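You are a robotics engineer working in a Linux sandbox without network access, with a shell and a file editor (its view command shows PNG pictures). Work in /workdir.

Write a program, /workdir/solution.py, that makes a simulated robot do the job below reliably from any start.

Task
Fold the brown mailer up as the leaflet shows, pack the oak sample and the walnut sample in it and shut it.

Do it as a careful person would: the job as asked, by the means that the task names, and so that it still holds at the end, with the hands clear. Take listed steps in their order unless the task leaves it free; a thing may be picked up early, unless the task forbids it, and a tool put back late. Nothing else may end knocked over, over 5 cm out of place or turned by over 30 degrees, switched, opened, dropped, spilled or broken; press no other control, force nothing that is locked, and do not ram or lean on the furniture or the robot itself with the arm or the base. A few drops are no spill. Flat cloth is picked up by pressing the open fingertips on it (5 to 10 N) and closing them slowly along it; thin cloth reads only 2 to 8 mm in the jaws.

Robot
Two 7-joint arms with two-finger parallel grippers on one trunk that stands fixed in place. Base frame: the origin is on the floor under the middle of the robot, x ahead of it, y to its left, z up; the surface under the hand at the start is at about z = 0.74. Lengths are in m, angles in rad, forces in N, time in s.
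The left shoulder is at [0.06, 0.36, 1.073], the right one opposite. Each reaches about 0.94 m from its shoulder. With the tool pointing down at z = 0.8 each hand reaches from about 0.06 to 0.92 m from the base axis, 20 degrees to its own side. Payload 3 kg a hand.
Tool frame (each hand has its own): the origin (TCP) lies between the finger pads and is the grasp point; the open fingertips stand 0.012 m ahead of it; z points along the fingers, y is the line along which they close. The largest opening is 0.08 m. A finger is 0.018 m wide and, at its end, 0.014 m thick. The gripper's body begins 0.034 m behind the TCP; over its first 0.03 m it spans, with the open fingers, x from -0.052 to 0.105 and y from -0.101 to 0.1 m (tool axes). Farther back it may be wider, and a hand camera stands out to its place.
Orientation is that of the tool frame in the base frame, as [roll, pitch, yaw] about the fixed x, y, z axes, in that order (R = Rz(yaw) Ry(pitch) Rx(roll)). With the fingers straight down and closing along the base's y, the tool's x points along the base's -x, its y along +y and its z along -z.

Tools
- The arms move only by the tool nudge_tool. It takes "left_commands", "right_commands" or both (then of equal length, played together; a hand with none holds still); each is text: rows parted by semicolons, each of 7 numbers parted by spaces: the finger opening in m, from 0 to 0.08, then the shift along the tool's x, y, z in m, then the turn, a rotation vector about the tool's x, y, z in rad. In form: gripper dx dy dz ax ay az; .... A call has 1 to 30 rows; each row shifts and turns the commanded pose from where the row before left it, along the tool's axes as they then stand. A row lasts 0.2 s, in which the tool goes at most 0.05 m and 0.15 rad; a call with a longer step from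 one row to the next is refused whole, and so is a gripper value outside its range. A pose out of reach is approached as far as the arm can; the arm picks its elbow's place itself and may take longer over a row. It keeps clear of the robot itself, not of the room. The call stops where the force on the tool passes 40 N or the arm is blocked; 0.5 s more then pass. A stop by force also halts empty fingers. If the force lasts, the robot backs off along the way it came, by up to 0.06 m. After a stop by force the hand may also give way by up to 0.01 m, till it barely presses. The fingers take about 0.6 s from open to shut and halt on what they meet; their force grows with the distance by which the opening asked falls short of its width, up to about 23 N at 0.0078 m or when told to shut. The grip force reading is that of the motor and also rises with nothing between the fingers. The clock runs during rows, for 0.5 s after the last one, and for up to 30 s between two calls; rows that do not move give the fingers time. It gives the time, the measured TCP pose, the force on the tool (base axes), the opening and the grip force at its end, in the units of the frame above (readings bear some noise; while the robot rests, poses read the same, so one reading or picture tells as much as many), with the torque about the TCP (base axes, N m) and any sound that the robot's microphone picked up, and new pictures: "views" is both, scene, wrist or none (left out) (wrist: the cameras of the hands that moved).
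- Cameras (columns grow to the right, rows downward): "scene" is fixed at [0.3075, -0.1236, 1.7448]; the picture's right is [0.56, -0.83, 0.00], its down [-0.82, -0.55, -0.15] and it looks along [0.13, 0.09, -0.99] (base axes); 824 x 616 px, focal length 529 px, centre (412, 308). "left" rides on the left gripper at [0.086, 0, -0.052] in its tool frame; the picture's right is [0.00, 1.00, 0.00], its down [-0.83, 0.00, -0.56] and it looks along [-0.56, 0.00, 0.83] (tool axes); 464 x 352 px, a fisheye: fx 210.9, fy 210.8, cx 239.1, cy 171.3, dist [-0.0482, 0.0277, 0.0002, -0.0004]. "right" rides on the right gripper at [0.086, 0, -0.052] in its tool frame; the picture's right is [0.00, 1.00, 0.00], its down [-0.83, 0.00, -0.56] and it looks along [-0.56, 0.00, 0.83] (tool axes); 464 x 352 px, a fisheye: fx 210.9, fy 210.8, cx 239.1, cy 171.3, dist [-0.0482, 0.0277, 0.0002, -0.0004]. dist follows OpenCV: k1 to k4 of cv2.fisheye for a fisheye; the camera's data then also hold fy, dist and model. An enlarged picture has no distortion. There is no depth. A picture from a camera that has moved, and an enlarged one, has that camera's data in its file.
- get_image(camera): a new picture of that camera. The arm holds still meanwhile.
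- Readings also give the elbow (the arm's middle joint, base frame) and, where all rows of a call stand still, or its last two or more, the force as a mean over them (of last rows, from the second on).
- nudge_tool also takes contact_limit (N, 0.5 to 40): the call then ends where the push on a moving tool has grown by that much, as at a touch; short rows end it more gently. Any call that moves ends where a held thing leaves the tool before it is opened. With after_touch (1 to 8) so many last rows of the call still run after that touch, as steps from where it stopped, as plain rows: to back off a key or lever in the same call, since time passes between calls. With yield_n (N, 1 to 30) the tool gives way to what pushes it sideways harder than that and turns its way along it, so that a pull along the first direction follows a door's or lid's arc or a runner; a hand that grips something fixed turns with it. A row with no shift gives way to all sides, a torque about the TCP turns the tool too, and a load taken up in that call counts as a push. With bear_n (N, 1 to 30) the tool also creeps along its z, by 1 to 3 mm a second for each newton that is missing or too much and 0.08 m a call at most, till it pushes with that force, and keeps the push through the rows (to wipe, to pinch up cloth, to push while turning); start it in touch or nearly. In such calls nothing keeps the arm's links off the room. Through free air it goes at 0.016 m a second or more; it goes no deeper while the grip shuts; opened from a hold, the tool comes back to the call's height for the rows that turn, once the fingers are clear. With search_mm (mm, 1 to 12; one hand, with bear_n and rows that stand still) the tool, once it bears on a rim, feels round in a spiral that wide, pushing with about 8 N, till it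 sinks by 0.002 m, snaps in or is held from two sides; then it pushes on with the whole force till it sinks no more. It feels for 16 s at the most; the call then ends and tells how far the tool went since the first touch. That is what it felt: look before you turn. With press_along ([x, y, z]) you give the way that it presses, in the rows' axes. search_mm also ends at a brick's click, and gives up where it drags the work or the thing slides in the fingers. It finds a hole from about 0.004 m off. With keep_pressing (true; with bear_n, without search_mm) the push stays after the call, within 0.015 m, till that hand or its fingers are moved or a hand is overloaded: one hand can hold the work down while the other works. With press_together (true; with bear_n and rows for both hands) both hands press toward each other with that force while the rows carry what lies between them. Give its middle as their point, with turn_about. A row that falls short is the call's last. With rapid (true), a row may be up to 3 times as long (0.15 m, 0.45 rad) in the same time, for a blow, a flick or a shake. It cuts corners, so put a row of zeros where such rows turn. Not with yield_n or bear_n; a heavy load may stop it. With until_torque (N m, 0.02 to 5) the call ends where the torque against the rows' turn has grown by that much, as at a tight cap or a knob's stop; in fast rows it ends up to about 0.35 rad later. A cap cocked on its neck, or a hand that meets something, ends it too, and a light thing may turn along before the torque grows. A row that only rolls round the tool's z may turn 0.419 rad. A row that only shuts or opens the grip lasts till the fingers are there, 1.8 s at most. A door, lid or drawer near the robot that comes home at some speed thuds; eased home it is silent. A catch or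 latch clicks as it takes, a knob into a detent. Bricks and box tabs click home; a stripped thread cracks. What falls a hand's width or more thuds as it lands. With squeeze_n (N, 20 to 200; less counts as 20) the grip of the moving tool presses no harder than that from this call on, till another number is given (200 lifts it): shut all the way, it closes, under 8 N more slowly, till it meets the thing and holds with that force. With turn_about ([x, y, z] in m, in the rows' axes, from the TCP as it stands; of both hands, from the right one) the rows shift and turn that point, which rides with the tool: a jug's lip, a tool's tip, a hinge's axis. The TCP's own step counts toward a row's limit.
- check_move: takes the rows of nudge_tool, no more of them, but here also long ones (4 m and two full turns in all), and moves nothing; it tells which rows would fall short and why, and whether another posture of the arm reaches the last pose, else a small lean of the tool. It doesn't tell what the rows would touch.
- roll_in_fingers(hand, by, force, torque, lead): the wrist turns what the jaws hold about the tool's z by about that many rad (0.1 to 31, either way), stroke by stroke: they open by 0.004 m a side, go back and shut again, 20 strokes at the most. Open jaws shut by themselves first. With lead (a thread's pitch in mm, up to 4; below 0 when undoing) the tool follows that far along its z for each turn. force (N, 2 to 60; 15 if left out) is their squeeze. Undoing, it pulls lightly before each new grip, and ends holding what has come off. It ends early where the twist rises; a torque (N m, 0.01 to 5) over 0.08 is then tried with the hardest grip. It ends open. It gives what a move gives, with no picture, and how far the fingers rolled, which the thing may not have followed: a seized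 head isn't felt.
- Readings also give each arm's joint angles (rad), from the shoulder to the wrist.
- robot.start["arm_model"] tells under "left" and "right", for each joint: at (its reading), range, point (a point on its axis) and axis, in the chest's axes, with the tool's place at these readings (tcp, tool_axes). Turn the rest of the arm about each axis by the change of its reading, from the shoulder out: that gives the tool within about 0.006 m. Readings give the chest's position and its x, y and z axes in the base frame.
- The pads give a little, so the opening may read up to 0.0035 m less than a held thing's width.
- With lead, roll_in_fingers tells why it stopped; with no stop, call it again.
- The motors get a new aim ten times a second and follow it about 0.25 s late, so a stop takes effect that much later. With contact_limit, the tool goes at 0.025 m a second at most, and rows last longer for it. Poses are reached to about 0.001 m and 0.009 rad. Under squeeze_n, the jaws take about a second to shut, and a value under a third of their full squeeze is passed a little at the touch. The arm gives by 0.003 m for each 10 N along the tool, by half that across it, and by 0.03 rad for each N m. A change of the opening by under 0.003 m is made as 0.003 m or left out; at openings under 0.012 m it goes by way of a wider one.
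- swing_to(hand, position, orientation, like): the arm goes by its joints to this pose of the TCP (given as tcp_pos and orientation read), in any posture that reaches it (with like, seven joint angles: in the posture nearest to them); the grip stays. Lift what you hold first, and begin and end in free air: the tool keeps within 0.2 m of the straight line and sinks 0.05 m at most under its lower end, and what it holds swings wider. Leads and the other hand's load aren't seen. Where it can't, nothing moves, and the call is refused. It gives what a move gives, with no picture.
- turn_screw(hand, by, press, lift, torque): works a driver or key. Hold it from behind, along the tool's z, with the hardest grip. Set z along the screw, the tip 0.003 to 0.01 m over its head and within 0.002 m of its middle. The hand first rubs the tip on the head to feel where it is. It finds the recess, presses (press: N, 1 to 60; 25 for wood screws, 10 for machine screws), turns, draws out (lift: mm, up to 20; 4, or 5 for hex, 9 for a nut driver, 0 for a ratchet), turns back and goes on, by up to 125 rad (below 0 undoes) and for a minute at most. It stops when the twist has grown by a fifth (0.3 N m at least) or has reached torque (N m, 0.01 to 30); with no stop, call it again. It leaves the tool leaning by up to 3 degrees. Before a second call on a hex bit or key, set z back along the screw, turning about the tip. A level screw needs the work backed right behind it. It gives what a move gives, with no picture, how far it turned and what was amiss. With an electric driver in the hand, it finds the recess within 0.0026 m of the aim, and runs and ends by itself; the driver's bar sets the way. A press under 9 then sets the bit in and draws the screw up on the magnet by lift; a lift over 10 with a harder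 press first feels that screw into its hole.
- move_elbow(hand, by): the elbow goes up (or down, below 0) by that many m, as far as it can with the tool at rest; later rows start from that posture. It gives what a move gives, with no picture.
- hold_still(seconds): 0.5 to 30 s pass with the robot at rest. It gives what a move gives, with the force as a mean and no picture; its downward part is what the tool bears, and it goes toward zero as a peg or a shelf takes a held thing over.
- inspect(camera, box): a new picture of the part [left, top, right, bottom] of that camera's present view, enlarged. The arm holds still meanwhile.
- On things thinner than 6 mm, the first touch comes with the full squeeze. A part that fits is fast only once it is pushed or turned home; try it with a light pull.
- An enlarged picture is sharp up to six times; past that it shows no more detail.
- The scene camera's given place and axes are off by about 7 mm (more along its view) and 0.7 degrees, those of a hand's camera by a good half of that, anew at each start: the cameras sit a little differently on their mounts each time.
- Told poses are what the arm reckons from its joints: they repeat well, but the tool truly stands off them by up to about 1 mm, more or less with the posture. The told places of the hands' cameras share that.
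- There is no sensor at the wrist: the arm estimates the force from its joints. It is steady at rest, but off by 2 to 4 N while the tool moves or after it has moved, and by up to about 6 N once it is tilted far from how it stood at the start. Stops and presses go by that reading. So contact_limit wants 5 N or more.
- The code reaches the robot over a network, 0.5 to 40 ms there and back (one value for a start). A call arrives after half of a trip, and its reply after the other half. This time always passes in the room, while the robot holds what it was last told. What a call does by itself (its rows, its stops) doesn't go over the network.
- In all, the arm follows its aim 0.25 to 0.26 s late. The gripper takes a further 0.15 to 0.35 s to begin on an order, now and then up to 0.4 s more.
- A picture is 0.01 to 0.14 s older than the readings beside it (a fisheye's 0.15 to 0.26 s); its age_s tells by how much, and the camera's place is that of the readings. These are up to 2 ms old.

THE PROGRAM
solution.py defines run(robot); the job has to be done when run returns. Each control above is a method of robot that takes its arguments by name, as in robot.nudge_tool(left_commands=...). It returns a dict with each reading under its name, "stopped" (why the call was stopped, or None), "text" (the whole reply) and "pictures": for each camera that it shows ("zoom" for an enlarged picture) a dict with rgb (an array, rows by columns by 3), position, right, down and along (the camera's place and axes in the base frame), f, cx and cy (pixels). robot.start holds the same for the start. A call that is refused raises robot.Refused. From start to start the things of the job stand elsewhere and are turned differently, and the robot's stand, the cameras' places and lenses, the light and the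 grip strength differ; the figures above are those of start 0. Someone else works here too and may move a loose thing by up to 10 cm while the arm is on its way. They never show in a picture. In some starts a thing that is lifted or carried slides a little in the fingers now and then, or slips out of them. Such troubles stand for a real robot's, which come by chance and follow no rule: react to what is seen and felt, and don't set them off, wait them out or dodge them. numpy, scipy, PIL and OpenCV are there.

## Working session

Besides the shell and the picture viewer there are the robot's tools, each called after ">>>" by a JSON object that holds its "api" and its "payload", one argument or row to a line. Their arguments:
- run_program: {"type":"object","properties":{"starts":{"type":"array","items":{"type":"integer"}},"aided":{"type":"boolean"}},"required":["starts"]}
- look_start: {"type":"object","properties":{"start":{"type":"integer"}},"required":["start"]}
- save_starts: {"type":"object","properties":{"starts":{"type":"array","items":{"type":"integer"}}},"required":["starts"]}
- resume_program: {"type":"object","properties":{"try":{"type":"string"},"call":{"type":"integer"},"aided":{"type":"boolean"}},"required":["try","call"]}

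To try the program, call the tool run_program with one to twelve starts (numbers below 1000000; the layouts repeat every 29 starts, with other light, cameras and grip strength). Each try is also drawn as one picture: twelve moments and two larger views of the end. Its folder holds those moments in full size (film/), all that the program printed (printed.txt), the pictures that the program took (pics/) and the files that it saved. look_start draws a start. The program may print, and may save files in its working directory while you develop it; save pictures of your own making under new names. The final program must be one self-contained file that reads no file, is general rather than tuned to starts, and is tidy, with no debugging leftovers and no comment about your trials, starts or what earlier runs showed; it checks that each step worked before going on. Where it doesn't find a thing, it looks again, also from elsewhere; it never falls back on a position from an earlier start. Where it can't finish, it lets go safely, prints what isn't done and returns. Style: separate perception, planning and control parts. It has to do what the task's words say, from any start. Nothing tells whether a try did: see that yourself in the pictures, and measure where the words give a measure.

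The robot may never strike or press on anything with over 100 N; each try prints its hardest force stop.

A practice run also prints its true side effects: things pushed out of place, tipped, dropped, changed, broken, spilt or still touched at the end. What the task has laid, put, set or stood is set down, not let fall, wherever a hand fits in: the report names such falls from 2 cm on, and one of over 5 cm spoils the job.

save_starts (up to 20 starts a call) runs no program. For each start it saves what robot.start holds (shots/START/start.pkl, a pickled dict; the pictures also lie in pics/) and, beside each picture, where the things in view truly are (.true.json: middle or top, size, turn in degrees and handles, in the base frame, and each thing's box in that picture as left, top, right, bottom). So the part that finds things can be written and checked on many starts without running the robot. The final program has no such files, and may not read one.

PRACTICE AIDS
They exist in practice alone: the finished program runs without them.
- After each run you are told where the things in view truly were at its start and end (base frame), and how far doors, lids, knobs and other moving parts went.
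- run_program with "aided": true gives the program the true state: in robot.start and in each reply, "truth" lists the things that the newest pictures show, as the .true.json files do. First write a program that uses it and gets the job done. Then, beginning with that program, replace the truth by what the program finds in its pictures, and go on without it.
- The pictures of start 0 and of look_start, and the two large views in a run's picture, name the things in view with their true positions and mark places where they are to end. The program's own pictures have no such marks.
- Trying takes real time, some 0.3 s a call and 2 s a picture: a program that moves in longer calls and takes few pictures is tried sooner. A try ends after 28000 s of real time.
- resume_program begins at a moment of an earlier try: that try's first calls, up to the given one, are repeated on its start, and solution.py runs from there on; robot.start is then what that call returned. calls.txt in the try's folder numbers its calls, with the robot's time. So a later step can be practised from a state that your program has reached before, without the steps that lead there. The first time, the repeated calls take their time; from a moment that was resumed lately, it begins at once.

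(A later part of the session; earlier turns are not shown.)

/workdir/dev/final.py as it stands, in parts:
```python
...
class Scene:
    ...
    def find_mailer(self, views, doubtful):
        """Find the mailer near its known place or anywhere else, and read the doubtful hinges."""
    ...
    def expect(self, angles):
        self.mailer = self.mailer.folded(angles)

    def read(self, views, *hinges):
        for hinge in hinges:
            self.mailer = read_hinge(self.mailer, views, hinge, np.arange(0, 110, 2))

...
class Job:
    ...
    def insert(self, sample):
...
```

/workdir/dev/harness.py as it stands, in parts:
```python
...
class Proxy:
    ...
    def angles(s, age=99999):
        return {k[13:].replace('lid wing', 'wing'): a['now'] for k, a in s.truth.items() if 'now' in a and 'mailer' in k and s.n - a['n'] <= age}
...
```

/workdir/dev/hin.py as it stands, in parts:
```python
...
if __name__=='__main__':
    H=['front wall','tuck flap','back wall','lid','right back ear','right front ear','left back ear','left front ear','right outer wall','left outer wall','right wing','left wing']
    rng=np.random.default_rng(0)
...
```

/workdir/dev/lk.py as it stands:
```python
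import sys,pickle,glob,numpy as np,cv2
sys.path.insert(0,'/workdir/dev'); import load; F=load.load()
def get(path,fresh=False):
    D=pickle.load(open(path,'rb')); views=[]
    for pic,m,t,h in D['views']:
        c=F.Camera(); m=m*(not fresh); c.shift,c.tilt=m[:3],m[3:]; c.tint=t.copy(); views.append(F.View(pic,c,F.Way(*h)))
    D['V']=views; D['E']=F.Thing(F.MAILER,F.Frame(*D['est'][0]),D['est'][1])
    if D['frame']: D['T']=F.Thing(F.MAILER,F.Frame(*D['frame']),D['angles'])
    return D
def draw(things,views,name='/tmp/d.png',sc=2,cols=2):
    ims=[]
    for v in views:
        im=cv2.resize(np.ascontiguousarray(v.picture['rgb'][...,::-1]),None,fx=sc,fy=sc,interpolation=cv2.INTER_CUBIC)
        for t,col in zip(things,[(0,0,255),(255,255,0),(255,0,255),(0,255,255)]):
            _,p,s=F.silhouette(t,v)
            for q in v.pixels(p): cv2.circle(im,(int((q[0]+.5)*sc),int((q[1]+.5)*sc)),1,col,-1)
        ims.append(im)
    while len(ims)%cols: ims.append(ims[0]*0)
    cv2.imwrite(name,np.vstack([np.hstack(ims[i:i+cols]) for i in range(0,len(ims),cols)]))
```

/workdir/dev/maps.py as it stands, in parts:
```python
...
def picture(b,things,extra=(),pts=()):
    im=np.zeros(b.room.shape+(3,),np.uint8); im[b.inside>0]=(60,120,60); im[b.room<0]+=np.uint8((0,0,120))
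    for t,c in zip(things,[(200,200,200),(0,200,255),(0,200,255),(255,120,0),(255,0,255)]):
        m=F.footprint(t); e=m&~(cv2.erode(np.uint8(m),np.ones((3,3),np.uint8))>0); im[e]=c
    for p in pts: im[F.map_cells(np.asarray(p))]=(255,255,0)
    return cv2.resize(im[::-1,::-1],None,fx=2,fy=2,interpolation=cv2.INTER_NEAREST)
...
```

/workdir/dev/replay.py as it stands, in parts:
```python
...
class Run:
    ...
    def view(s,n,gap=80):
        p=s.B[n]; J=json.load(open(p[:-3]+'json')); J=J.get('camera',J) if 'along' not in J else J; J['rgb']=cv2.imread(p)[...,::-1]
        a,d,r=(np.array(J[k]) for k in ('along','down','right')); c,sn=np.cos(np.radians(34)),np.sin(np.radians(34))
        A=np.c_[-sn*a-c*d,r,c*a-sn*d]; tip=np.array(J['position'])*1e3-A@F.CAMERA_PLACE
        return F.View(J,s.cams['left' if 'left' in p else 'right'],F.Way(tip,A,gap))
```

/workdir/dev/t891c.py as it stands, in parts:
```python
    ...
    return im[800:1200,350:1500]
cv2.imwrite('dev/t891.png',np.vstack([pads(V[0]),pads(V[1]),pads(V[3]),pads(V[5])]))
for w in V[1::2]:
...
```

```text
truly, at the start (base frame, m): brown mailer middle [0.515, 0.089, 0.741], turned -135.0 degrees; oak sample middle [0.399, -0.235, 0.748], turned 75.0 degrees; brown mailer inside top [0.518, 0.086, 0.743], turned -135.0 degrees; walnut sample middle [0.525, -0.226, 0.748], turned -5.0 degrees; brown mailer left front ear middle [0.537, 0.231, 0.741], turned to -0.0 degrees (shut 90.0, open 0.0); brown mailer left outer wall middle [0.604, 0.176, 0.741], turned to -0.0 degrees (shut 90.0, open 0.0); brown mailer front wall middle [0.454, 0.151, 0.741], turned to 0.0 degrees (shut 90.0, open 0.0); brown mailer left wall top middle [0.628, 0.2, 0.741], turned to 0.0 degrees (shut 90.0, open 0.0); brown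 mailer left inner wall middle [0.651, 0.223, 0.741], turned to 0.0 degrees (shut 90.0, open 0.0); brown mailer left back ear middle [0.657, 0.109, 0.741], turned to 0.0 degrees (shut 90.0, open 0.0); brown mailer back wall middle [0.576, 0.027, 0.741], turned to -0.0 degrees (shut 90.0, open 0.0); brown mailer right front ear middle [0.373, 0.069, 0.741], turned to -0.0 degrees (shut 90.0, open 0.0); brown mailer right outer wall middle [0.427, 0.002, 0.741], turned to -0.0 degrees (shut 90.0, open 0.0); red sanding drum middle [0.543, 0.493, 0.75], turned 90.0 degrees; end bracket middle [0.525, -0.388, 0.757], turned 5.0 degrees; brown mailer left lid wing middle [0.711, 0.039, 0.741], turned to 0.0 degrees (shut 90.0, open 0.0)
truly, at the end (base frame, m): brown mailer middle [0.53, 0.08, 0.741], turned -89.0 degrees; brown mailer right wall top middle [0.531, -0.01, 0.803], turned to 88.0 degrees (shut 90.0, open 0.0); brown mailer right lid wing middle [0.532, -0.002, 0.778], turned to 89.9 degrees (shut 90.0, open 0.0); brown mailer right outer wall middle [0.531, -0.014, 0.772], turned to 89.5 degrees (shut 90.0, open 0.0); brown mailer right inner wall middle [0.531, -0.007, 0.773], turned to 91.3 degrees (shut 90.0, open 0.0); brown mailer left wall top middle [0.53, 0.17, 0.803], turned to 89.1 degrees (shut 90.0, open 0.0); brown mailer lid middle [0.531, 0.08, 0.8], turned to 91.2 degrees (shut 90.0, open 0.0); brown mailer left lid wing middle [0.53, 0.162, 0.778], turned to 90.3 degrees (shut 90.0, open 0.0); brown mailer left outer wall middle [0.53, 0.173, 0.772], turned to 89.5 degrees (shut 90.0, open 0.0); brown mailer left inner wall middle [0.53, 0.166, 0.773], turned to 90.2 degrees (shut 90.0, open 0.0); brown mailer front wall middle [0.474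, 0.079, 0.772], turned to 89.2 degrees (shut 90.0, open 0.0); brown mailer tuck flap middle [0.477, 0.079, 0.771], turned to 88.3 degrees (shut 90.0, open 0.0); knurled screw middle [0.718, 0.493, 0.764], turned 90.0 degrees; brown mailer back wall middle [0.586, 0.08, 0.772], turned to 91.2 degrees (shut 90.0, open 0.0); mailer leaflet middle [0.868, 0.068, 0.873], turned -91.0 degrees; screw stand middle [0.718, 0.523, 0.753], turned -90.0 degrees
truly, parts that move: brown mailer left front ear turns from 90 (shut) to 0 (open) degrees: -0 at the start, -8.9 to 147.6 on the way, 89.5 at the end; brown mailer left outer wall turns from 90 (shut) to 0 (open) degrees: -0 at the start, -0 to 90.4 on the way, 89.5 at the end; brown mailer front wall turns from 90 (shut) to 0 (open) degrees: 0 at the start, 0 to 139.2 on the way, 89.2 at the end; brown mailer left wall top turns from 90 (shut) to 0 (open) degrees: 0 at the start, -0.3 to 98.9 on the way, 89.1 at the end; brown mailer left inner wall turns from 90 (shut) to 0 (open) degrees: 0 at the start, 0 to 103.9 on the way, 90.2 at the end; brown mailer left back ear turns from 90 (shut) to 0 (open) degrees: 0 at the start, -13.6 to 141.7 on the way, 89.5 at the end; brown mailer back wall turns from 90 (shut) to 0 (open) degrees: -0 at the start, -0 to 142.6 on the way, 91.2 at the end; brown mailer right front ear turns from 90 (shut) to 0 (open) degrees: -0 at the start, -8.9 to 146.1 on the way, 89.5 at the end
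The samples are packed and the mailer is shut.

start 1178: the program ran to its end; ended at 843 s after 482 calls; force stops 0; side effects: none; picture: runs/118_start1178/film.png
truly, at the start (base frame, m): brown mailer middle [0.413, 0.091, 0.741], turned -121.0 degrees; oak sample middle [0.421, -0.269, 0.748], turned -90.0 degrees; brown mailer inside top [0.417, 0.089, 0.743], turned -121.0 degrees; walnut sample middle [0.674, -0.27, 0.748], turned 26.0 degrees; brown mailer left wall top middle [0.495, 0.226, 0.741], turned to 0.0 degrees (shut 90.0, open 0.0); brown mailer left inner wall middle [0.512, 0.254, 0.741], turned to 0.0 degrees (shut 90.0, open 0.0); brown mailer left outer wall middle [0.478, 0.197, 0.741], turned to -0.0 degrees (shut 90.0, open 0.0); brown mailer left back ear middle [0.546, 0.145, 0.741], turned to 0.0 degrees (shut 90.0, open 0.0); end bracket middle [0.525, -0.438, 0.757], turned 5.0 degrees; brown mailer left front ear middle [0.4, 0.234, 0.741], turned to -0.0 degrees (shut 90.0, open 0.0); brown mailer left lid wing middle [0.615, 0.09, 0.741], turned to 0.0 degrees (shut 90.0, open 0.0); brown mailer back wall middle [0.488, 0.046, 0.741], turned to -0.0 degrees (shut 90.0, open 0.0); brown mailer front wall middle [0.339, 0.136, 0.741], turned to 0.0 degrees (shut 90.0, open 0.0); brown mailer lid middle [0.561, 0.001, 0.741], turned to -0.0 degrees (shut 90.0, open 0.0); brown mailer right lid wing middle [0.507, -0.088, 0.741], turned to 0.0 degrees (shut 90.0, open 0.0); red sanding drum middle [0.543, 0.443, 0.75], turned 90.0 degrees
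truly, at the end (base frame, m): brown mailer right wall top middle [0.52, -0.049, 0.803], turned to 88.2 degrees (shut 90.0, open 0.0); brown mailer right lid wing middle [0.521, -0.041, 0.778], turned to 89.4 degrees (shut 90.0, open 0.0); brown mailer right outer wall middle [0.52, -0.053, 0.772], turned to 89.5 degrees (shut 90.0, open 0.0); brown mailer right inner wall middle [0.52, -0.045, 0.773], turned to 91.1 degrees (shut 90.0, open 0.0); brown mailer left wall top middle [0.523, 0.131, 0.803], turned to 89.1 degrees (shut 90.0, open 0.0); brown mailer lid middle [0.522, 0.041, 0.8], turned to 91.2 degrees (shut 90.0, open 0.0); brown mailer left lid wing middle [0.523, 0.123, 0.778], turned to 90.1 degrees (shut 90.0, open 0.0); brown mailer left outer wall middle [0.523, 0.134, 0.772], turned to 89.5 degrees (shut 90.0, open 0.0); brown mailer left inner wall middle [0.523, 0.127, 0.773], turned to 90.3 degrees (shut 90.0, open 0.0); brown mailer front wall middle [0.465, 0.042, 0.772], turned to 89.2 degrees (shut 90.0, open 0.0); brown mailer tuck flap middle [0.468, 0.042, 0.771], turned to 88.4 degrees (shut 90.0, open 0.0); knurled screw middle [0.718, 0.443, 0.764], turned 90.0 degrees; brown mailer back wall middle [0.577, 0.04, 0.772], turned to 91.2 degrees (shut 90.0, open 0.0); mailer leaflet middle [0.869, 0.025, 0.873], turned -89.0 degrees; screw stand middle [0.718, 0.473, 0.753], turned -90.0 degrees; knurled screw middle [0.718, 0.503, 0.764], turned 90.0 degrees
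truly, parts that move: brown mailer left wall top turns from 90 (shut) to 0 (open) degrees: 0 at the start, -0.3 to 99.3 on the way, 89.1 at the end; brown mailer left inner wall turns from 90 (shut) to 0 (open) degrees: 0 at the start, 0 to 107 on the way, 90.3 at the end; brown mailer left outer wall turns from 90 (shut) to 0 (open) degrees: -0 at the start, -0 to 90.4 on the way, 89.5 at the end; brown mailer left back ear turns from 90 (shut) to 0 (open) degrees: 0 at the start, -17.2 to 141 on the way, 89.5 at the end; brown mailer left front ear turns from 90 (shut) to 0 (open) degrees: -0 at the start, -13.1 to 148.3 on the way, 89.5 at the end; brown mailer left lid wing turns from 90 (shut) to 0 (open) degrees: 0 at the start, 0 to 152.1 on the way, 90.1 at the end; brown mailer back wall turns from 90 (shut) to 0 (open) degrees: -0 at the start, -0 to 143.9 on the way, 91.2 at the end; brown mailer front wall turns from 90 (shut) to 0 (open) degrees: 0 at the start, 0 to 141.1 on the way, 89.2 at the end
Could not fold the front wall: the front wall stands at 9 degrees
Could not pack the first sample: the sample has moved
The samples are packed and the mailer is shut.

start 1180: the program ran to its end; ended at 773 s after 446 calls; force stops 0; side effects: none; picture: runs/118_start1180/film.png
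truly, at the start (base frame, m): brown mailer middle [0.525, 0.232, 0.741], turned -93.0 degrees; oak sample middle [0.421, -0.16, 0.748], turned 110.0 degrees; brown mailer inside top [0.529, 0.232, 0.743], turned -93.0 degrees; walnut sample middle [0.618, -0.053, 0.748], turned 91.0 degrees; end bracket middle [0.575, -0.238, 0.757], turned 5.0 degrees; brown mailer left front ear middle [0.446, 0.352, 0.741], turned to -0.0 degrees (shut 90.0, open 0.0); brown mailer front wall middle [0.438, 0.237, 0.741], turned to 0.0 degrees (shut 90.0, open 0.0); brown mailer right inner wall middle [0.514, 0.042, 0.741], turned to 0.0 degrees (shut 90.0, open 0.0); brown mailer left outer wall middle [0.532, 0.356, 0.741], turned to -0.0 degrees (shut 90.0, open 0.0); brown mailer left wall top middle [0.534, 0.39, 0.741], turned to 0.0 degrees (shut 90.0, open 0.0); brown mailer right wall top middle [0.516, 0.075, 0.741], turned to 0.0 degrees (shut 90.0, open 0.0); brown mailer left inner wall middle [0.536, 0.423, 0.741], turned to 0.0 degrees (shut 90.0, open 0.0); brown mailer right back ear middle [0.604, 0.113, 0.741], turned to 0.0 degrees (shut 90.0, open 0.0); brown mailer left back ear middle [0.617, 0.342, 0.741], turned to 0.0 degrees (shut 90.0, open 0.0); brown mailer right outer wall middle [0.518, 0.109, 0.741], turned to -0.0 degrees (shut 90.0, open 0.0); brown mailer back wall middle [0.612, 0.227, 0.741], turned to -0.0 degrees (shut 90.0, open 0.0)
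truly, at the end (base frame, m): brown mailer right wall top middle [0.511, -0.03, 0.803], turned to 88.1 degrees (shut 90.0, open 0.0); brown mailer right lid wing middle [0.512, -0.022, 0.778], turned to 89.0 degrees (shut 90.0, open 0.0); brown mailer right outer wall middle [0.51, -0.033, 0.772], turned to 89.5 degrees (shut 90.0, open 0.0); brown mailer right inner wall middle [0.511, -0.026, 0.773], turned to 91.3 degrees (shut 90.0, open 0.0); brown mailer left wall top middle [0.514, 0.15, 0.803], turned to 89.8 degrees (shut 90.0, open 0.0); brown mailer lid middle [0.513, 0.06, 0.8], turned to 91.4 degrees (shut 90.0, open 0.0); brown mailer left lid wing middle [0.515, 0.142, 0.778], turned to 89.7 degrees (shut 90.0, open 0.0); mailer leaflet middle [0.927, 0.205, 0.873], turned -90.0 degrees; brown mailer left outer wall middle [0.514, 0.154, 0.772], turned to 89.5 degrees (shut 90.0, open 0.0); brown mailer left inner wall middle [0.514, 0.146, 0.773], turned to 89.6 degrees (shut 90.0, open 0.0); brown mailer front wall middle [0.456, 0.061, 0.772], turned to 89.3 degrees (shut 90.0, open 0.0); end bracket middle [0.575, -0.238, 0.757], turned 5.0 degrees; brown mailer back wall middle [0.568, 0.059, 0.772], turned to 91.0 degrees (shut 90.0, open 0.0); chain link middle [0.463, -0.325, 0.757], turned 0.0 degrees; chain link middle [0.458, -0.42, 0.757], turned -6.0 degrees
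truly, parts that move: brown mailer left front ear turns from 90 (shut) to 0 (open) degrees: -0 at the start, -13.3 to 144.7 on the way, 89.5 at the end; brown mailer front wall turns from 90 (shut) to 0 (open) degrees: 0 at the start, 0 to 141.3 on the way, 89.3 at the end; brown mailer right inner wall turns from 90 (shut) to 0 (open) degrees: 0 at the start, 0 to 110.3 on the way, 91.3 at the end; brown mailer left outer wall turns from 90 (shut) to 0 (open) degrees: -0 at the start, -0 to 90.4 on the way, 89.5 at the end; brown mailer left wall top turns from 90 (shut) to 0 (open) degrees: 0 at the start, -0.3 to 99 on the way, 89.8 at the end; brown mailer right wall top turns from 90 (shut) to 0 (open) degrees: 0 at the start, -0.3 to 93.1 on the way, 88.1 at the end; brown mailer left inner wall turns from 90 (shut) to 0 (open) degrees: 0 at the start, 0 to 108.4 on the way, 89.6 at the end; brown mailer right back ear turns from 90 (shut) to 0 (open) degrees: 0 at the start, -16.9 to 142.3 on the way, 89.5 at the end
The samples are packed and the mailer is shut.

start 1186: the program ran to its end; ended at 788 s after 445 calls; force stops 0; side effects: none; picture: runs/118_start1186/film.png
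truly, at the start (base frame, m): brown mailer middle [0.403, 0.164, 0.741], turned -102.0 degrees; oak sample middle [0.389, -0.181, 0.748], turned 69.0 degrees; brown mailer inside top [0.407, 0.163, 0.743], turned -102.0 degrees; walnut sample middle [0.571, -0.081, 0.748], turned 158.0 degrees; brown mailer left outer wall middle [0.428, 0.285, 0.741], turned to -0.0 degrees (shut 90.0, open 0.0); brown mailer left wall top middle [0.435, 0.318, 0.741], turned to 0.0 degrees (shut 90.0, open 0.0); brown mailer left inner wall middle [0.442, 0.351, 0.741], turned to 0.0 degrees (shut 90.0, open 0.0); brown mailer left back ear middle [0.51, 0.259, 0.741], turned to 0.0 degrees (shut 90.0, open 0.0); end bracket middle [0.475, -0.288, 0.757], turned 5.0 degrees; brown mailer left front ear middle [0.343, 0.293, 0.741], turned to -0.0 degrees (shut 90.0, open 0.0); brown mailer back wall middle [0.489, 0.146, 0.741], turned to -0.0 degrees (shut 90.0, open 0.0); brown mailer left lid wing middle [0.594, 0.231, 0.741], turned to 0.0 degrees (shut 90.0, open 0.0); brown mailer front wall middle [0.319, 0.181, 0.741], turned to 0.0 degrees (shut 90.0, open 0.0); brown mailer right lid wing middle [0.552, 0.027, 0.741], turned to 0.0 degrees (shut 90.0, open 0.0); brown mailer lid middle [0.572, 0.129, 0.741], turned to -0.0 degrees (shut 90.0, open 0.0); brown mailer right back ear middle [0.464, 0.034, 0.741], turned to 0.0 degrees (shut 90.0, open 0.0)
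truly, at the end (base frame, m): brown mailer right wall top middle [0.49, 0.012, 0.803], turned to 88.7 degrees (shut 90.0, open 0.0); brown mailer right lid wing middle [0.492, 0.02, 0.778], turned to 89.0 degrees (shut 90.0, open 0.0); brown mailer right outer wall middle [0.49, 0.009, 0.772], turned to 89.5 degrees (shut 90.0, open 0.0); brown mailer right inner wall middle [0.491, 0.016, 0.773], turned to 90.6 degrees (shut 90.0, open 0.0); mailer leaflet middle [0.801, 0.13, 0.873], turned -94.0 degrees; brown mailer left wall top middle [0.499, 0.193, 0.803], turned to 89.2 degrees (shut 90.0, open 0.0); brown mailer lid middle [0.495, 0.102, 0.8], turned to 91.3 degrees (shut 90.0, open 0.0); brown mailer left lid wing middle [0.5, 0.185, 0.778], turned to 89.0 degrees (shut 90.0, open 0.0); brown mailer left outer wall middle [0.499, 0.196, 0.772], turned to 89.5 degrees (shut 90.0, open 0.0); brown mailer left inner wall middle [0.499, 0.189, 0.773], turned to 90.2 degrees (shut 90.0, open 0.0); brown mailer front wall middle [0.438, 0.105, 0.772], turned to 89.3 degrees (shut 90.0, open 0.0); brown mailer back wall middle [0.551, 0.1, 0.772], turned to 91.1 degrees (shut 90.0, open 0.0); end bracket middle [0.475, -0.288, 0.757], turned 5.0 degrees; knurled screw middle [0.668, 0.593, 0.764], turned 90.0 degrees; chain link middle [0.363, -0.375, 0.757], turned 0.0 degrees
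truly, parts that move: brown mailer left outer wall turns from 90 (shut) to 0 (open) degrees: -0 at the start, -0 to 90.4 on the way, 89.5 at the end; brown mailer left wall top turns from 90 (shut) to 0 (open) degrees: 0 at the start, -0.3 to 99.3 on the way, 89.2 at the end; brown mailer left inner wall turns from 90 (shut) to 0 (open) degrees: 0 at the start, 0 to 106.1 on the way, 90.2 at the end; brown mailer left back ear turns from 90 (shut) to 0 (open) degrees: 0 at the start, -15.9 to 143.3 on the way, 89.5 at the end; brown mailer left front ear turns from 90 (shut) to 0 (open) degrees: -0 at the start, -13.9 to 144.6 on the way, 89.5 at the end; brown mailer back wall turns from 90 (shut) to 0 (open) degrees: -0 at the start, -0 to 143.3 on the way, 91.1 at the end; brown mailer left lid wing turns from 90 (shut) to 0 (open) degrees: 0 at the start, -0.1 to 150 on the way, 89 at the end; brown mailer front wall turns from 90 (shut) to 0 (open) degrees: 0 at the start, 0 to 141.6 on the way, 89.3 at the end
The samples are packed and the mailer is shut.
```

```bash
cd /workdir; tail -62 runs/118_start1165/calls.txt | cut -c1-140 | tr '\n' ';'; ls runs/118_start1165/film; cat dev/proof.py
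```

```text
442 726.0 s nudge_tool;443 727.6 s nudge_tool;444 734.1 s nudge_tool;445 735.3 s nudge_tool;446 742.9 s hold_still;447 746.2 s nudge_tool;448 748.5 s nudge_tool;449 750.4 s nudge_tool;450 753.2 s nudge_tool;451 754.2 s hold_still;452 754.2 s get_image;453 754.2 s get_image;454 758.1 s swing_to;455 759.0 s swing_to;456 761.3 s nudge_tool;457 762.3 s hold_still;458 762.3 s get_image;459 762.3 s get_image;460 764.5 s nudge_tool;461 766.4 s nudge_tool;462 769.5 s nudge_tool;463 771.2 s nudge_tool;464 772.5 s nudge_tool;465 775.0 s nudge_tool;466 776.0 s hold_still;467 776.0 s get_image;468 776.0 s get_image;469 778.0 s swing_to;470 781.5 s swing_to;471 784.0 s nudge_tool;472 785.0 s hold_still;473 785.0 s get_image;474 785.1 s get_image;475 786.2 s nudge_tool;476 788.0 s nudge_tool;477 794.5 s nudge_tool;478 795.4 s nudge_tool;479 800.9 s hold_still;480 803.5 s nudge_tool;481 804.6 s nudge_tool;482 808.6 s nudge_tool;483 811.7 s nudge_tool;484 813.1 s nudge_tool;485 814.4 s nudge_tool;486 816.1 s nudge_tool;487 818.5 s swing_to;488 822.0 s swing_to;489 823.0 s hold_still;490 823.1 s get_image;491 823.1 s get_image;492 827.0 s hold_still;493 827.1 s get_image;494 827.1 s get_image;495 829.3 s hold_still;496 829.3 s get_image;497 829.3 s get_image;498 831.4 s hold_still;499 831.4 s get_image;500 831.4 s get_image;501 833.6 s hold_still;502 833.6 s get_image;503 833.6 s get_image;00_0s.png
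01_40s.png
02_65s.png
03_102s.png
04_148s.png
05_190s.png
06_266s.png
07_334s.png
08_462s.png
09_637s.png
10_713s.png
11_834s.png
"""for each try: the box seen from above before the lid is shut, and at the end"""
import sys,glob,json,cv2,numpy as np
tiles=[]
def crop(f,target,half=125,size=210):
    j=json.load(open(f[:-4]+'.json')); im=cv2.imread(f); R=np.array([j['right'],j['down'],j['along']]); p=np.array(j['position'])
    w=target-p; dist=np.linalg.norm(w); w/=dist; r=np.cross(w,[0,0,1.]); r/=np.linalg.norm(r); dn=np.cross(w,r)
    g=np.linspace(-half,half,size)/1e3/dist; X,Y=np.meshgrid(g,g); P=(w+X[...,None]*r+Y[...,None]*dn)@R.T
    uv=cv2.fisheye.projectPoints(P.reshape(1,-1,3),np.zeros(3),np.zeros(3),np.array([[j['f'],0,j['cx']],[0,j['fy'],j['cy']],[0,0,1.]]),np.array(j['dist']))[0].reshape(size,size,2).astype('f4')
    return cv2.remap(im,uv[...,0],uv[...,1],cv2.INTER_CUBIC)
for d in sorted(glob.glob('/workdir/runs/'+sys.argv[1])):
    fs=sorted(f for f in glob.glob(d+'/pics/*.png') if 'scene' not in f); pairs=[fs[i:i+2] for i in range(len(fs)-14,len(fs),2)]
    c=np.mean([json.load(open(f[:-4]+'.json'))['position'] for f in pairs[-3]],0); t=np.array([.52,c[1],.77])
    row=np.hstack([crop(pairs[-3][0],t),crop(pairs[-3][1],t),crop(pairs[-1][1],t)])
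    cv2.putText(row,d.split('start')[1],(4,16),0,.55,(0,255,255),2); tiles.append(row)
while len(tiles)%2: tiles.append(tiles[0]*0)
cv2.imwrite('/workdir/dev/proof.png',np.vstack([np.hstack(tiles[i:i+2]) for i in range(0,len(tiles),2)]))
```

View /workdir/runs/118_start1165/film.png

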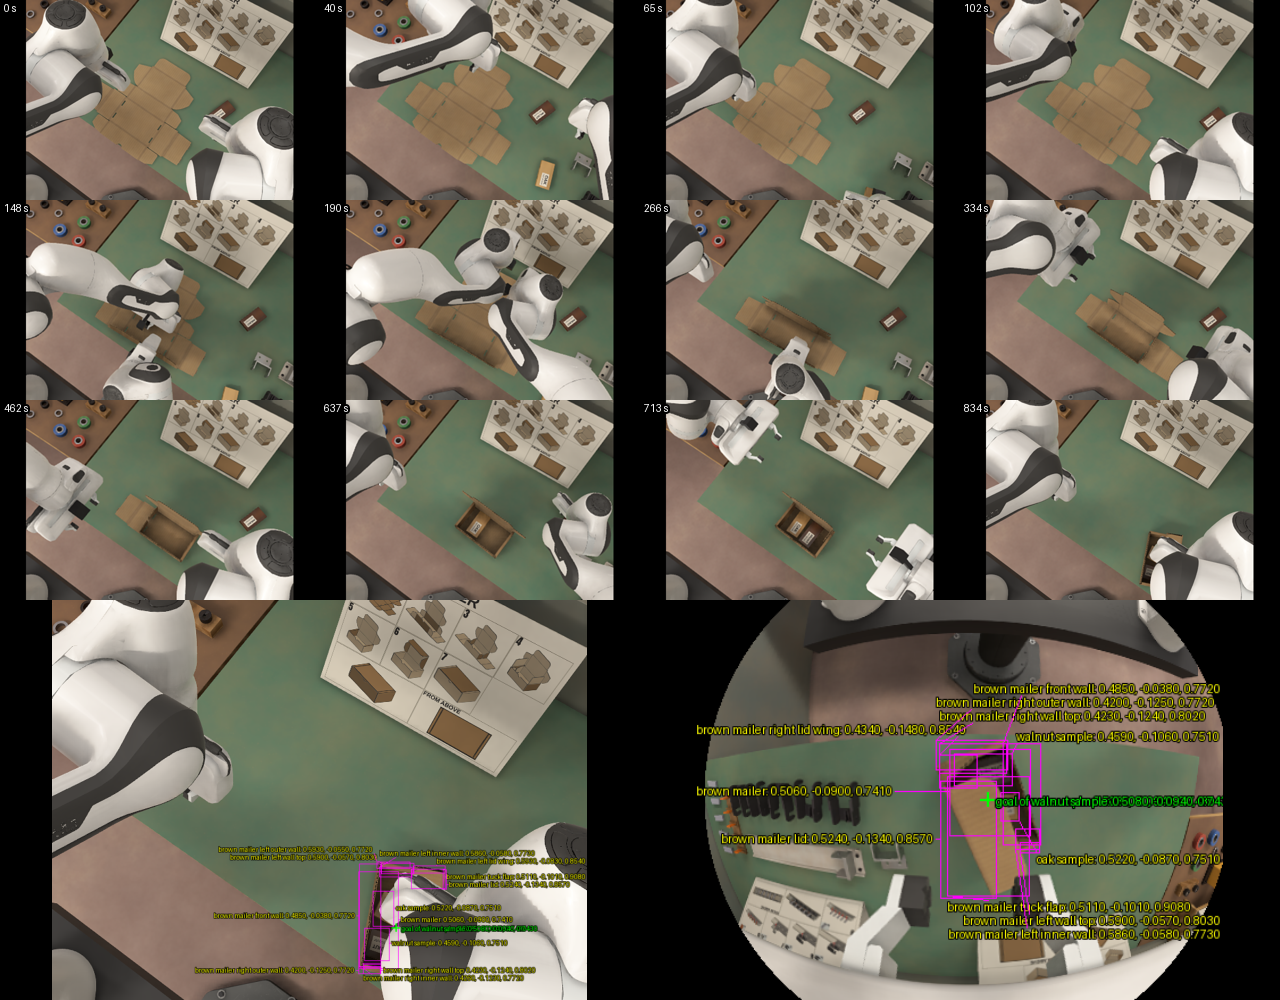

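```bash
cd /workdir; sed -n '/^4[0-4][0-9] /p' runs/118_start1165/calls.txt | cut -c1-140 | tr '\n' ';'; cat > dev/t1165.py <<'E'
import sys; sys.path.insert(0,'/workdir/dev')
from replay import *
R=Run('118_start1165'); sc=R.sc
ang={'front wall':89,'back wall':90,'lid':9,'tuck flap':2,**{f'{a} {b}':90 for a in('left','right') for b in F.SIDE_HINGES}}
sc.expect(ang)
def P(): f=sc.mailer.frame; return f.origin,round(f.yaw,1),{k:round(float(v),1) for k,v in sc.mailer.angles.items() if 'wing' in k or k in('lid','tuck flap')}
ns=[n for n in sorted(R.B) if n>400 and n+1 in R.B and n<492]; print(ns)
ims=[]
for n in ns:
    v=[R.view(n,70),R.view(n+1,70)]
    sc.read(v,'right wing','left wing') if n>ns[0] else None
    ok=sc.find_mailer(v,['right wing','left wing']); print(n,ok,P())
    ims.append(np.hstack([np.ascontiguousarray(w.picture['rgb'][...,::-1]) for w in v])); cv2.putText(ims[-1],str(n),(5,20),0,.7,(0,255,255),2)
while len(ims)%2: ims.append(ims[0]*0)
cv2.imwrite('dev/t891.png',np.vstack([np.hstack(ims[i:i+2]) for i in range(0,len(ims),2)]))
E
python3 dev/t1165.py
```

```text
400 648.4 s hold_still;401 648.4 s get_image;402 648.5 s get_image;403 649.8 s hold_still;404 649.8 s get_image;405 652.3 s nudge_tool;406 655.2 s nudge_tool;407 656.2 s nudge_tool;408 657.7 s nudge_tool;409 659.4 s nudge_tool;410 661.7 s nudge_tool;411 662.7 s hold_still;412 662.8 s get_image;413 662.8 s get_image;414 666.8 s swing_to;415 670.0 s swing_to;416 672.6 s nudge_tool;417 673.6 s hold_still;418 673.6 s get_image;419 673.6 s get_image;420 676.4 s nudge_tool;421 678.1 s nudge_tool;422 679.2 s nudge_tool;423 680.8 s nudge_tool;424 687.3 s nudge_tool;425 688.5 s nudge_tool;426 696.0 s hold_still;427 699.4 s nudge_tool;428 701.7 s nudge_tool;429 703.6 s nudge_tool;430 706.6 s nudge_tool;431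 707.6 s hold_still;432 707.6 s get_image;433 707.7 s get_image;434 713.3 s swing_to;435 718.1 s swing_to;436 720.2 s nudge_tool;437 721.2 s hold_still;438 721.2 s get_image;439 721.2 s get_image;440 723.2 s nudge_tool;441 724.9 s nudge_tool;442 726.0 s nudge_tool;443 727.6 s nudge_tool;444 734.1 s nudge_tool;445 735.3 s nudge_tool;446 742.9 s hold_still;447 746.2 s nudge_tool;448 748.5 s nudge_tool;449 750.4 s nudge_tool;[401, 412, 418, 432, 438, 452, 458, 467, 473, 490]
401 True (array([527.6,  81.7, 740.3]), np.float64(266.7), {'lid': 7.5, 'tuck flap': 2.8, 'right wing': 4.0, 'left wing': 14.0})
412 True (array([526.8,  81.9, 740.3]), np.float64(266.5), {'lid': 6.6, 'tuck flap': 3.4, 'right wing': 4.0, 'left wing': 0.0})
418 True (array([528. ,  81.1, 740.3]), np.float64(266.3), {'lid': 7.7, 'tuck flap': 2.8, 'right wing': 0.0, 'left wing': 0.0})
432 True (array([528. ,  81.7, 740.3]), np.float64(266.2), {'lid': 8.2, 'tuck flap': 3.5, 'right wing': 88.0, 'left wing': 4.0})
438 True (array([529.3,  81.6, 740.3]), np.float64(266.3), {'lid': 9.0, 'tuck flap': 3.1, 'right wing': 6.0, 'left wing': 0.0})
452 True (array([532.3,  79.9, 740.3]), np.float64(265.8), {'lid': 10.1, 'tuck flap': -1.0, 'right wing': 90.0, 'left wing': 86.0})
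458 True (array([531.1,  81.8, 740.3]), np.float64(265.8), {'lid': 9.8, 'tuck flap': -0.3, 'right wing': 92.0, 'left wing': 96.0})
467 True (array([517.7,  57.2, 740.3]), np.float64(267.8), {'lid': 8.5, 'tuck flap': -0.3, 'right wing': 70.0, 'left wing': 84.0})
473 True (array([518. ,  56.4, 740.3]), np.float64(267.8), {'lid': 9.6, 'tuck flap': -1.8, 'right wing': 74.0, 'left wing': 82.0})
490 True (array([506.4, -89.2, 740.3]), np.float64(202.0), {'lid': 10.1, 'tuck flap': -1.8, 'right wing': 82.0, 'left wing': 84.0})
```

View /workdir/dev/t891.png

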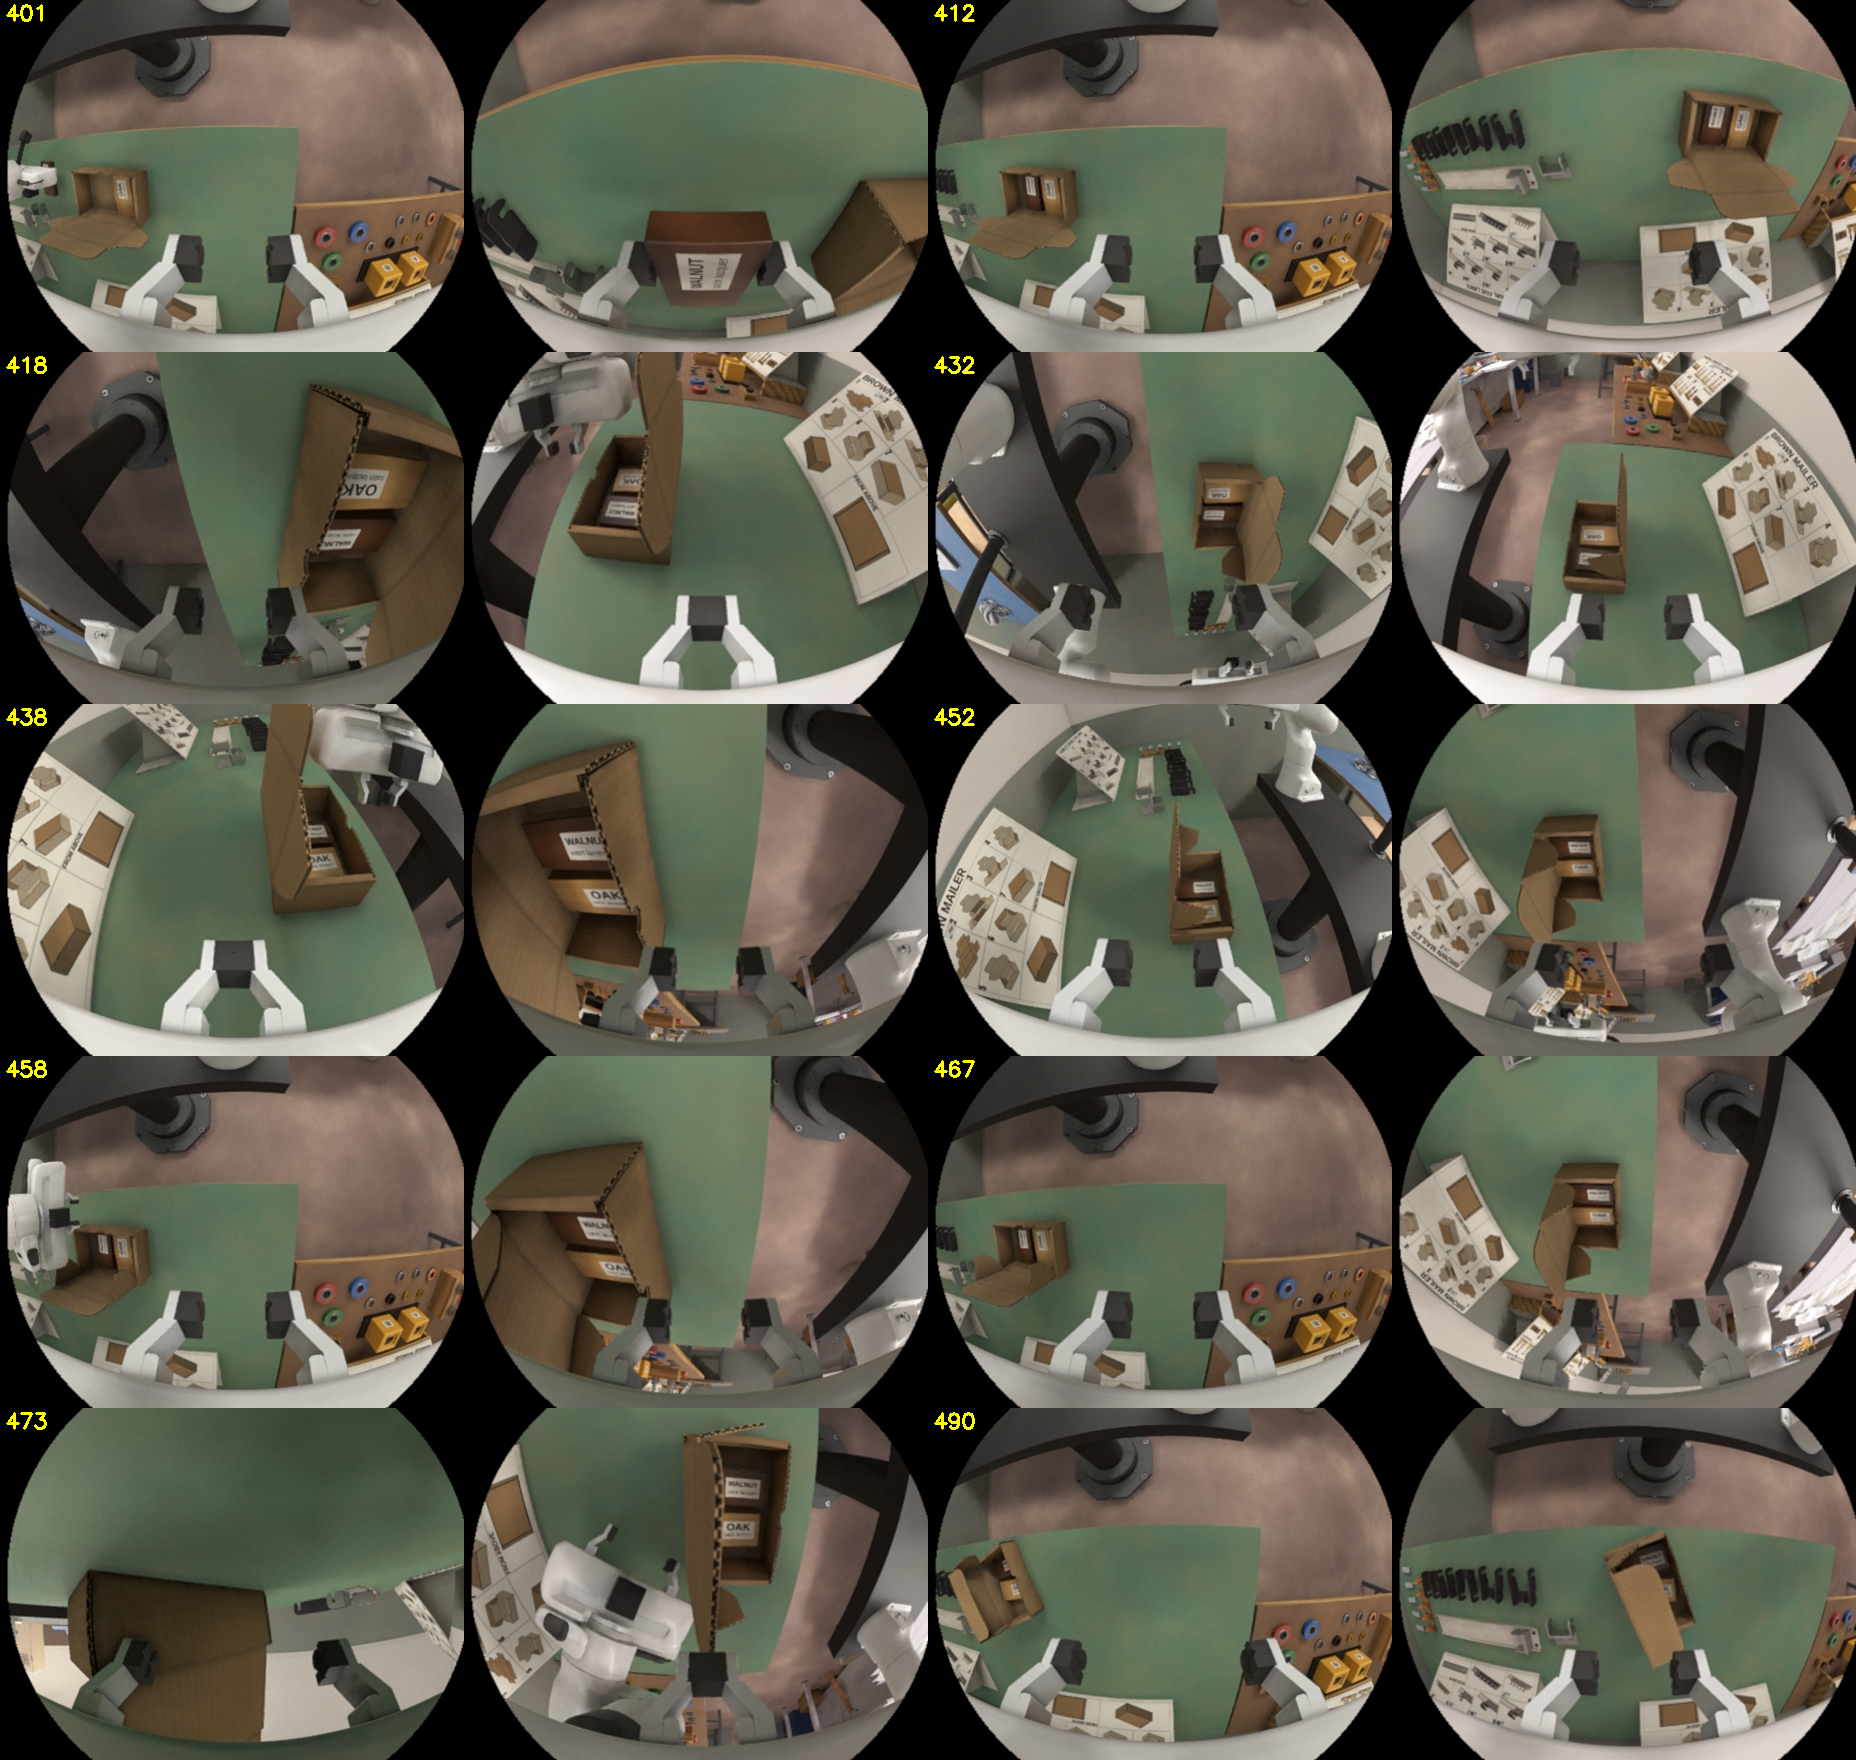

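```bash
cd /workdir && cmp solution.py dev/final_118.py && echo same && cat dev/proof.py && python3 dev/proof.py '118_*' && ls runs | tail -15
```

```text
same
"""for each try: the box seen from above before the lid is shut, and at the end"""
import sys,glob,json,cv2,numpy as np
tiles=[]
def crop(f,target,half=125,size=210):
    j=json.load(open(f[:-4]+'.json')); im=cv2.imread(f); R=np.array([j['right'],j['down'],j['along']]); p=np.array(j['position'])
    w=target-p; dist=np.linalg.norm(w); w/=dist; r=np.cross(w,[0,0,1.]); r/=np.linalg.norm(r); dn=np.cross(w,r)
    g=np.linspace(-half,half,size)/1e3/dist; X,Y=np.meshgrid(g,g); P=(w+X[...,None]*r+Y[...,None]*dn)@R.T
    uv=cv2.fisheye.projectPoints(P.reshape(1,-1,3),np.zeros(3),np.zeros(3),np.array([[j['f'],0,j['cx']],[0,j['fy'],j['cy']],[0,0,1.]]),np.array(j['dist']))[0].reshape(size,size,2).astype('f4')
    return cv2.remap(im,uv[...,0],uv[...,1],cv2.INTER_CUBIC)
for d in sorted(glob.glob('/workdir/runs/'+sys.argv[1])):
    fs=sorted(f for f in glob.glob(d+'/pics/*.png') if 'scene' not in f); pairs=[fs[i:i+2] for i in range(len(fs)-14,len(fs),2)]
    c=np.mean([json.load(open(f[:-4]+'.json'))['position'] for f in pairs[-3]],0); t=np.array([.52,c[1],.77])
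    row=np.hstack([crop(pairs[-3][0],t),crop(pairs[-3][1],t),crop(pairs[-1][1],t)])
    cv2.putText(row,d.split('start')[1],(4,16),0,.55,(0,255,255),2); tiles.append(row)
while len(tiles)%2: tiles.append(tiles[0]*0)
cv2.imwrite('/workdir/dev/proof.png',np.vstack([np.hstack(tiles[i:i+2]) for i in range(0,len(tiles),2)]))
112_start895
116_start32
117_start32
118_start1163
118_start1165
118_start1166
118_start1167
118_start1169
118_start1171
118_start1178
118_start1180
118_start1181
118_start1186
118_start873
118_start891
```

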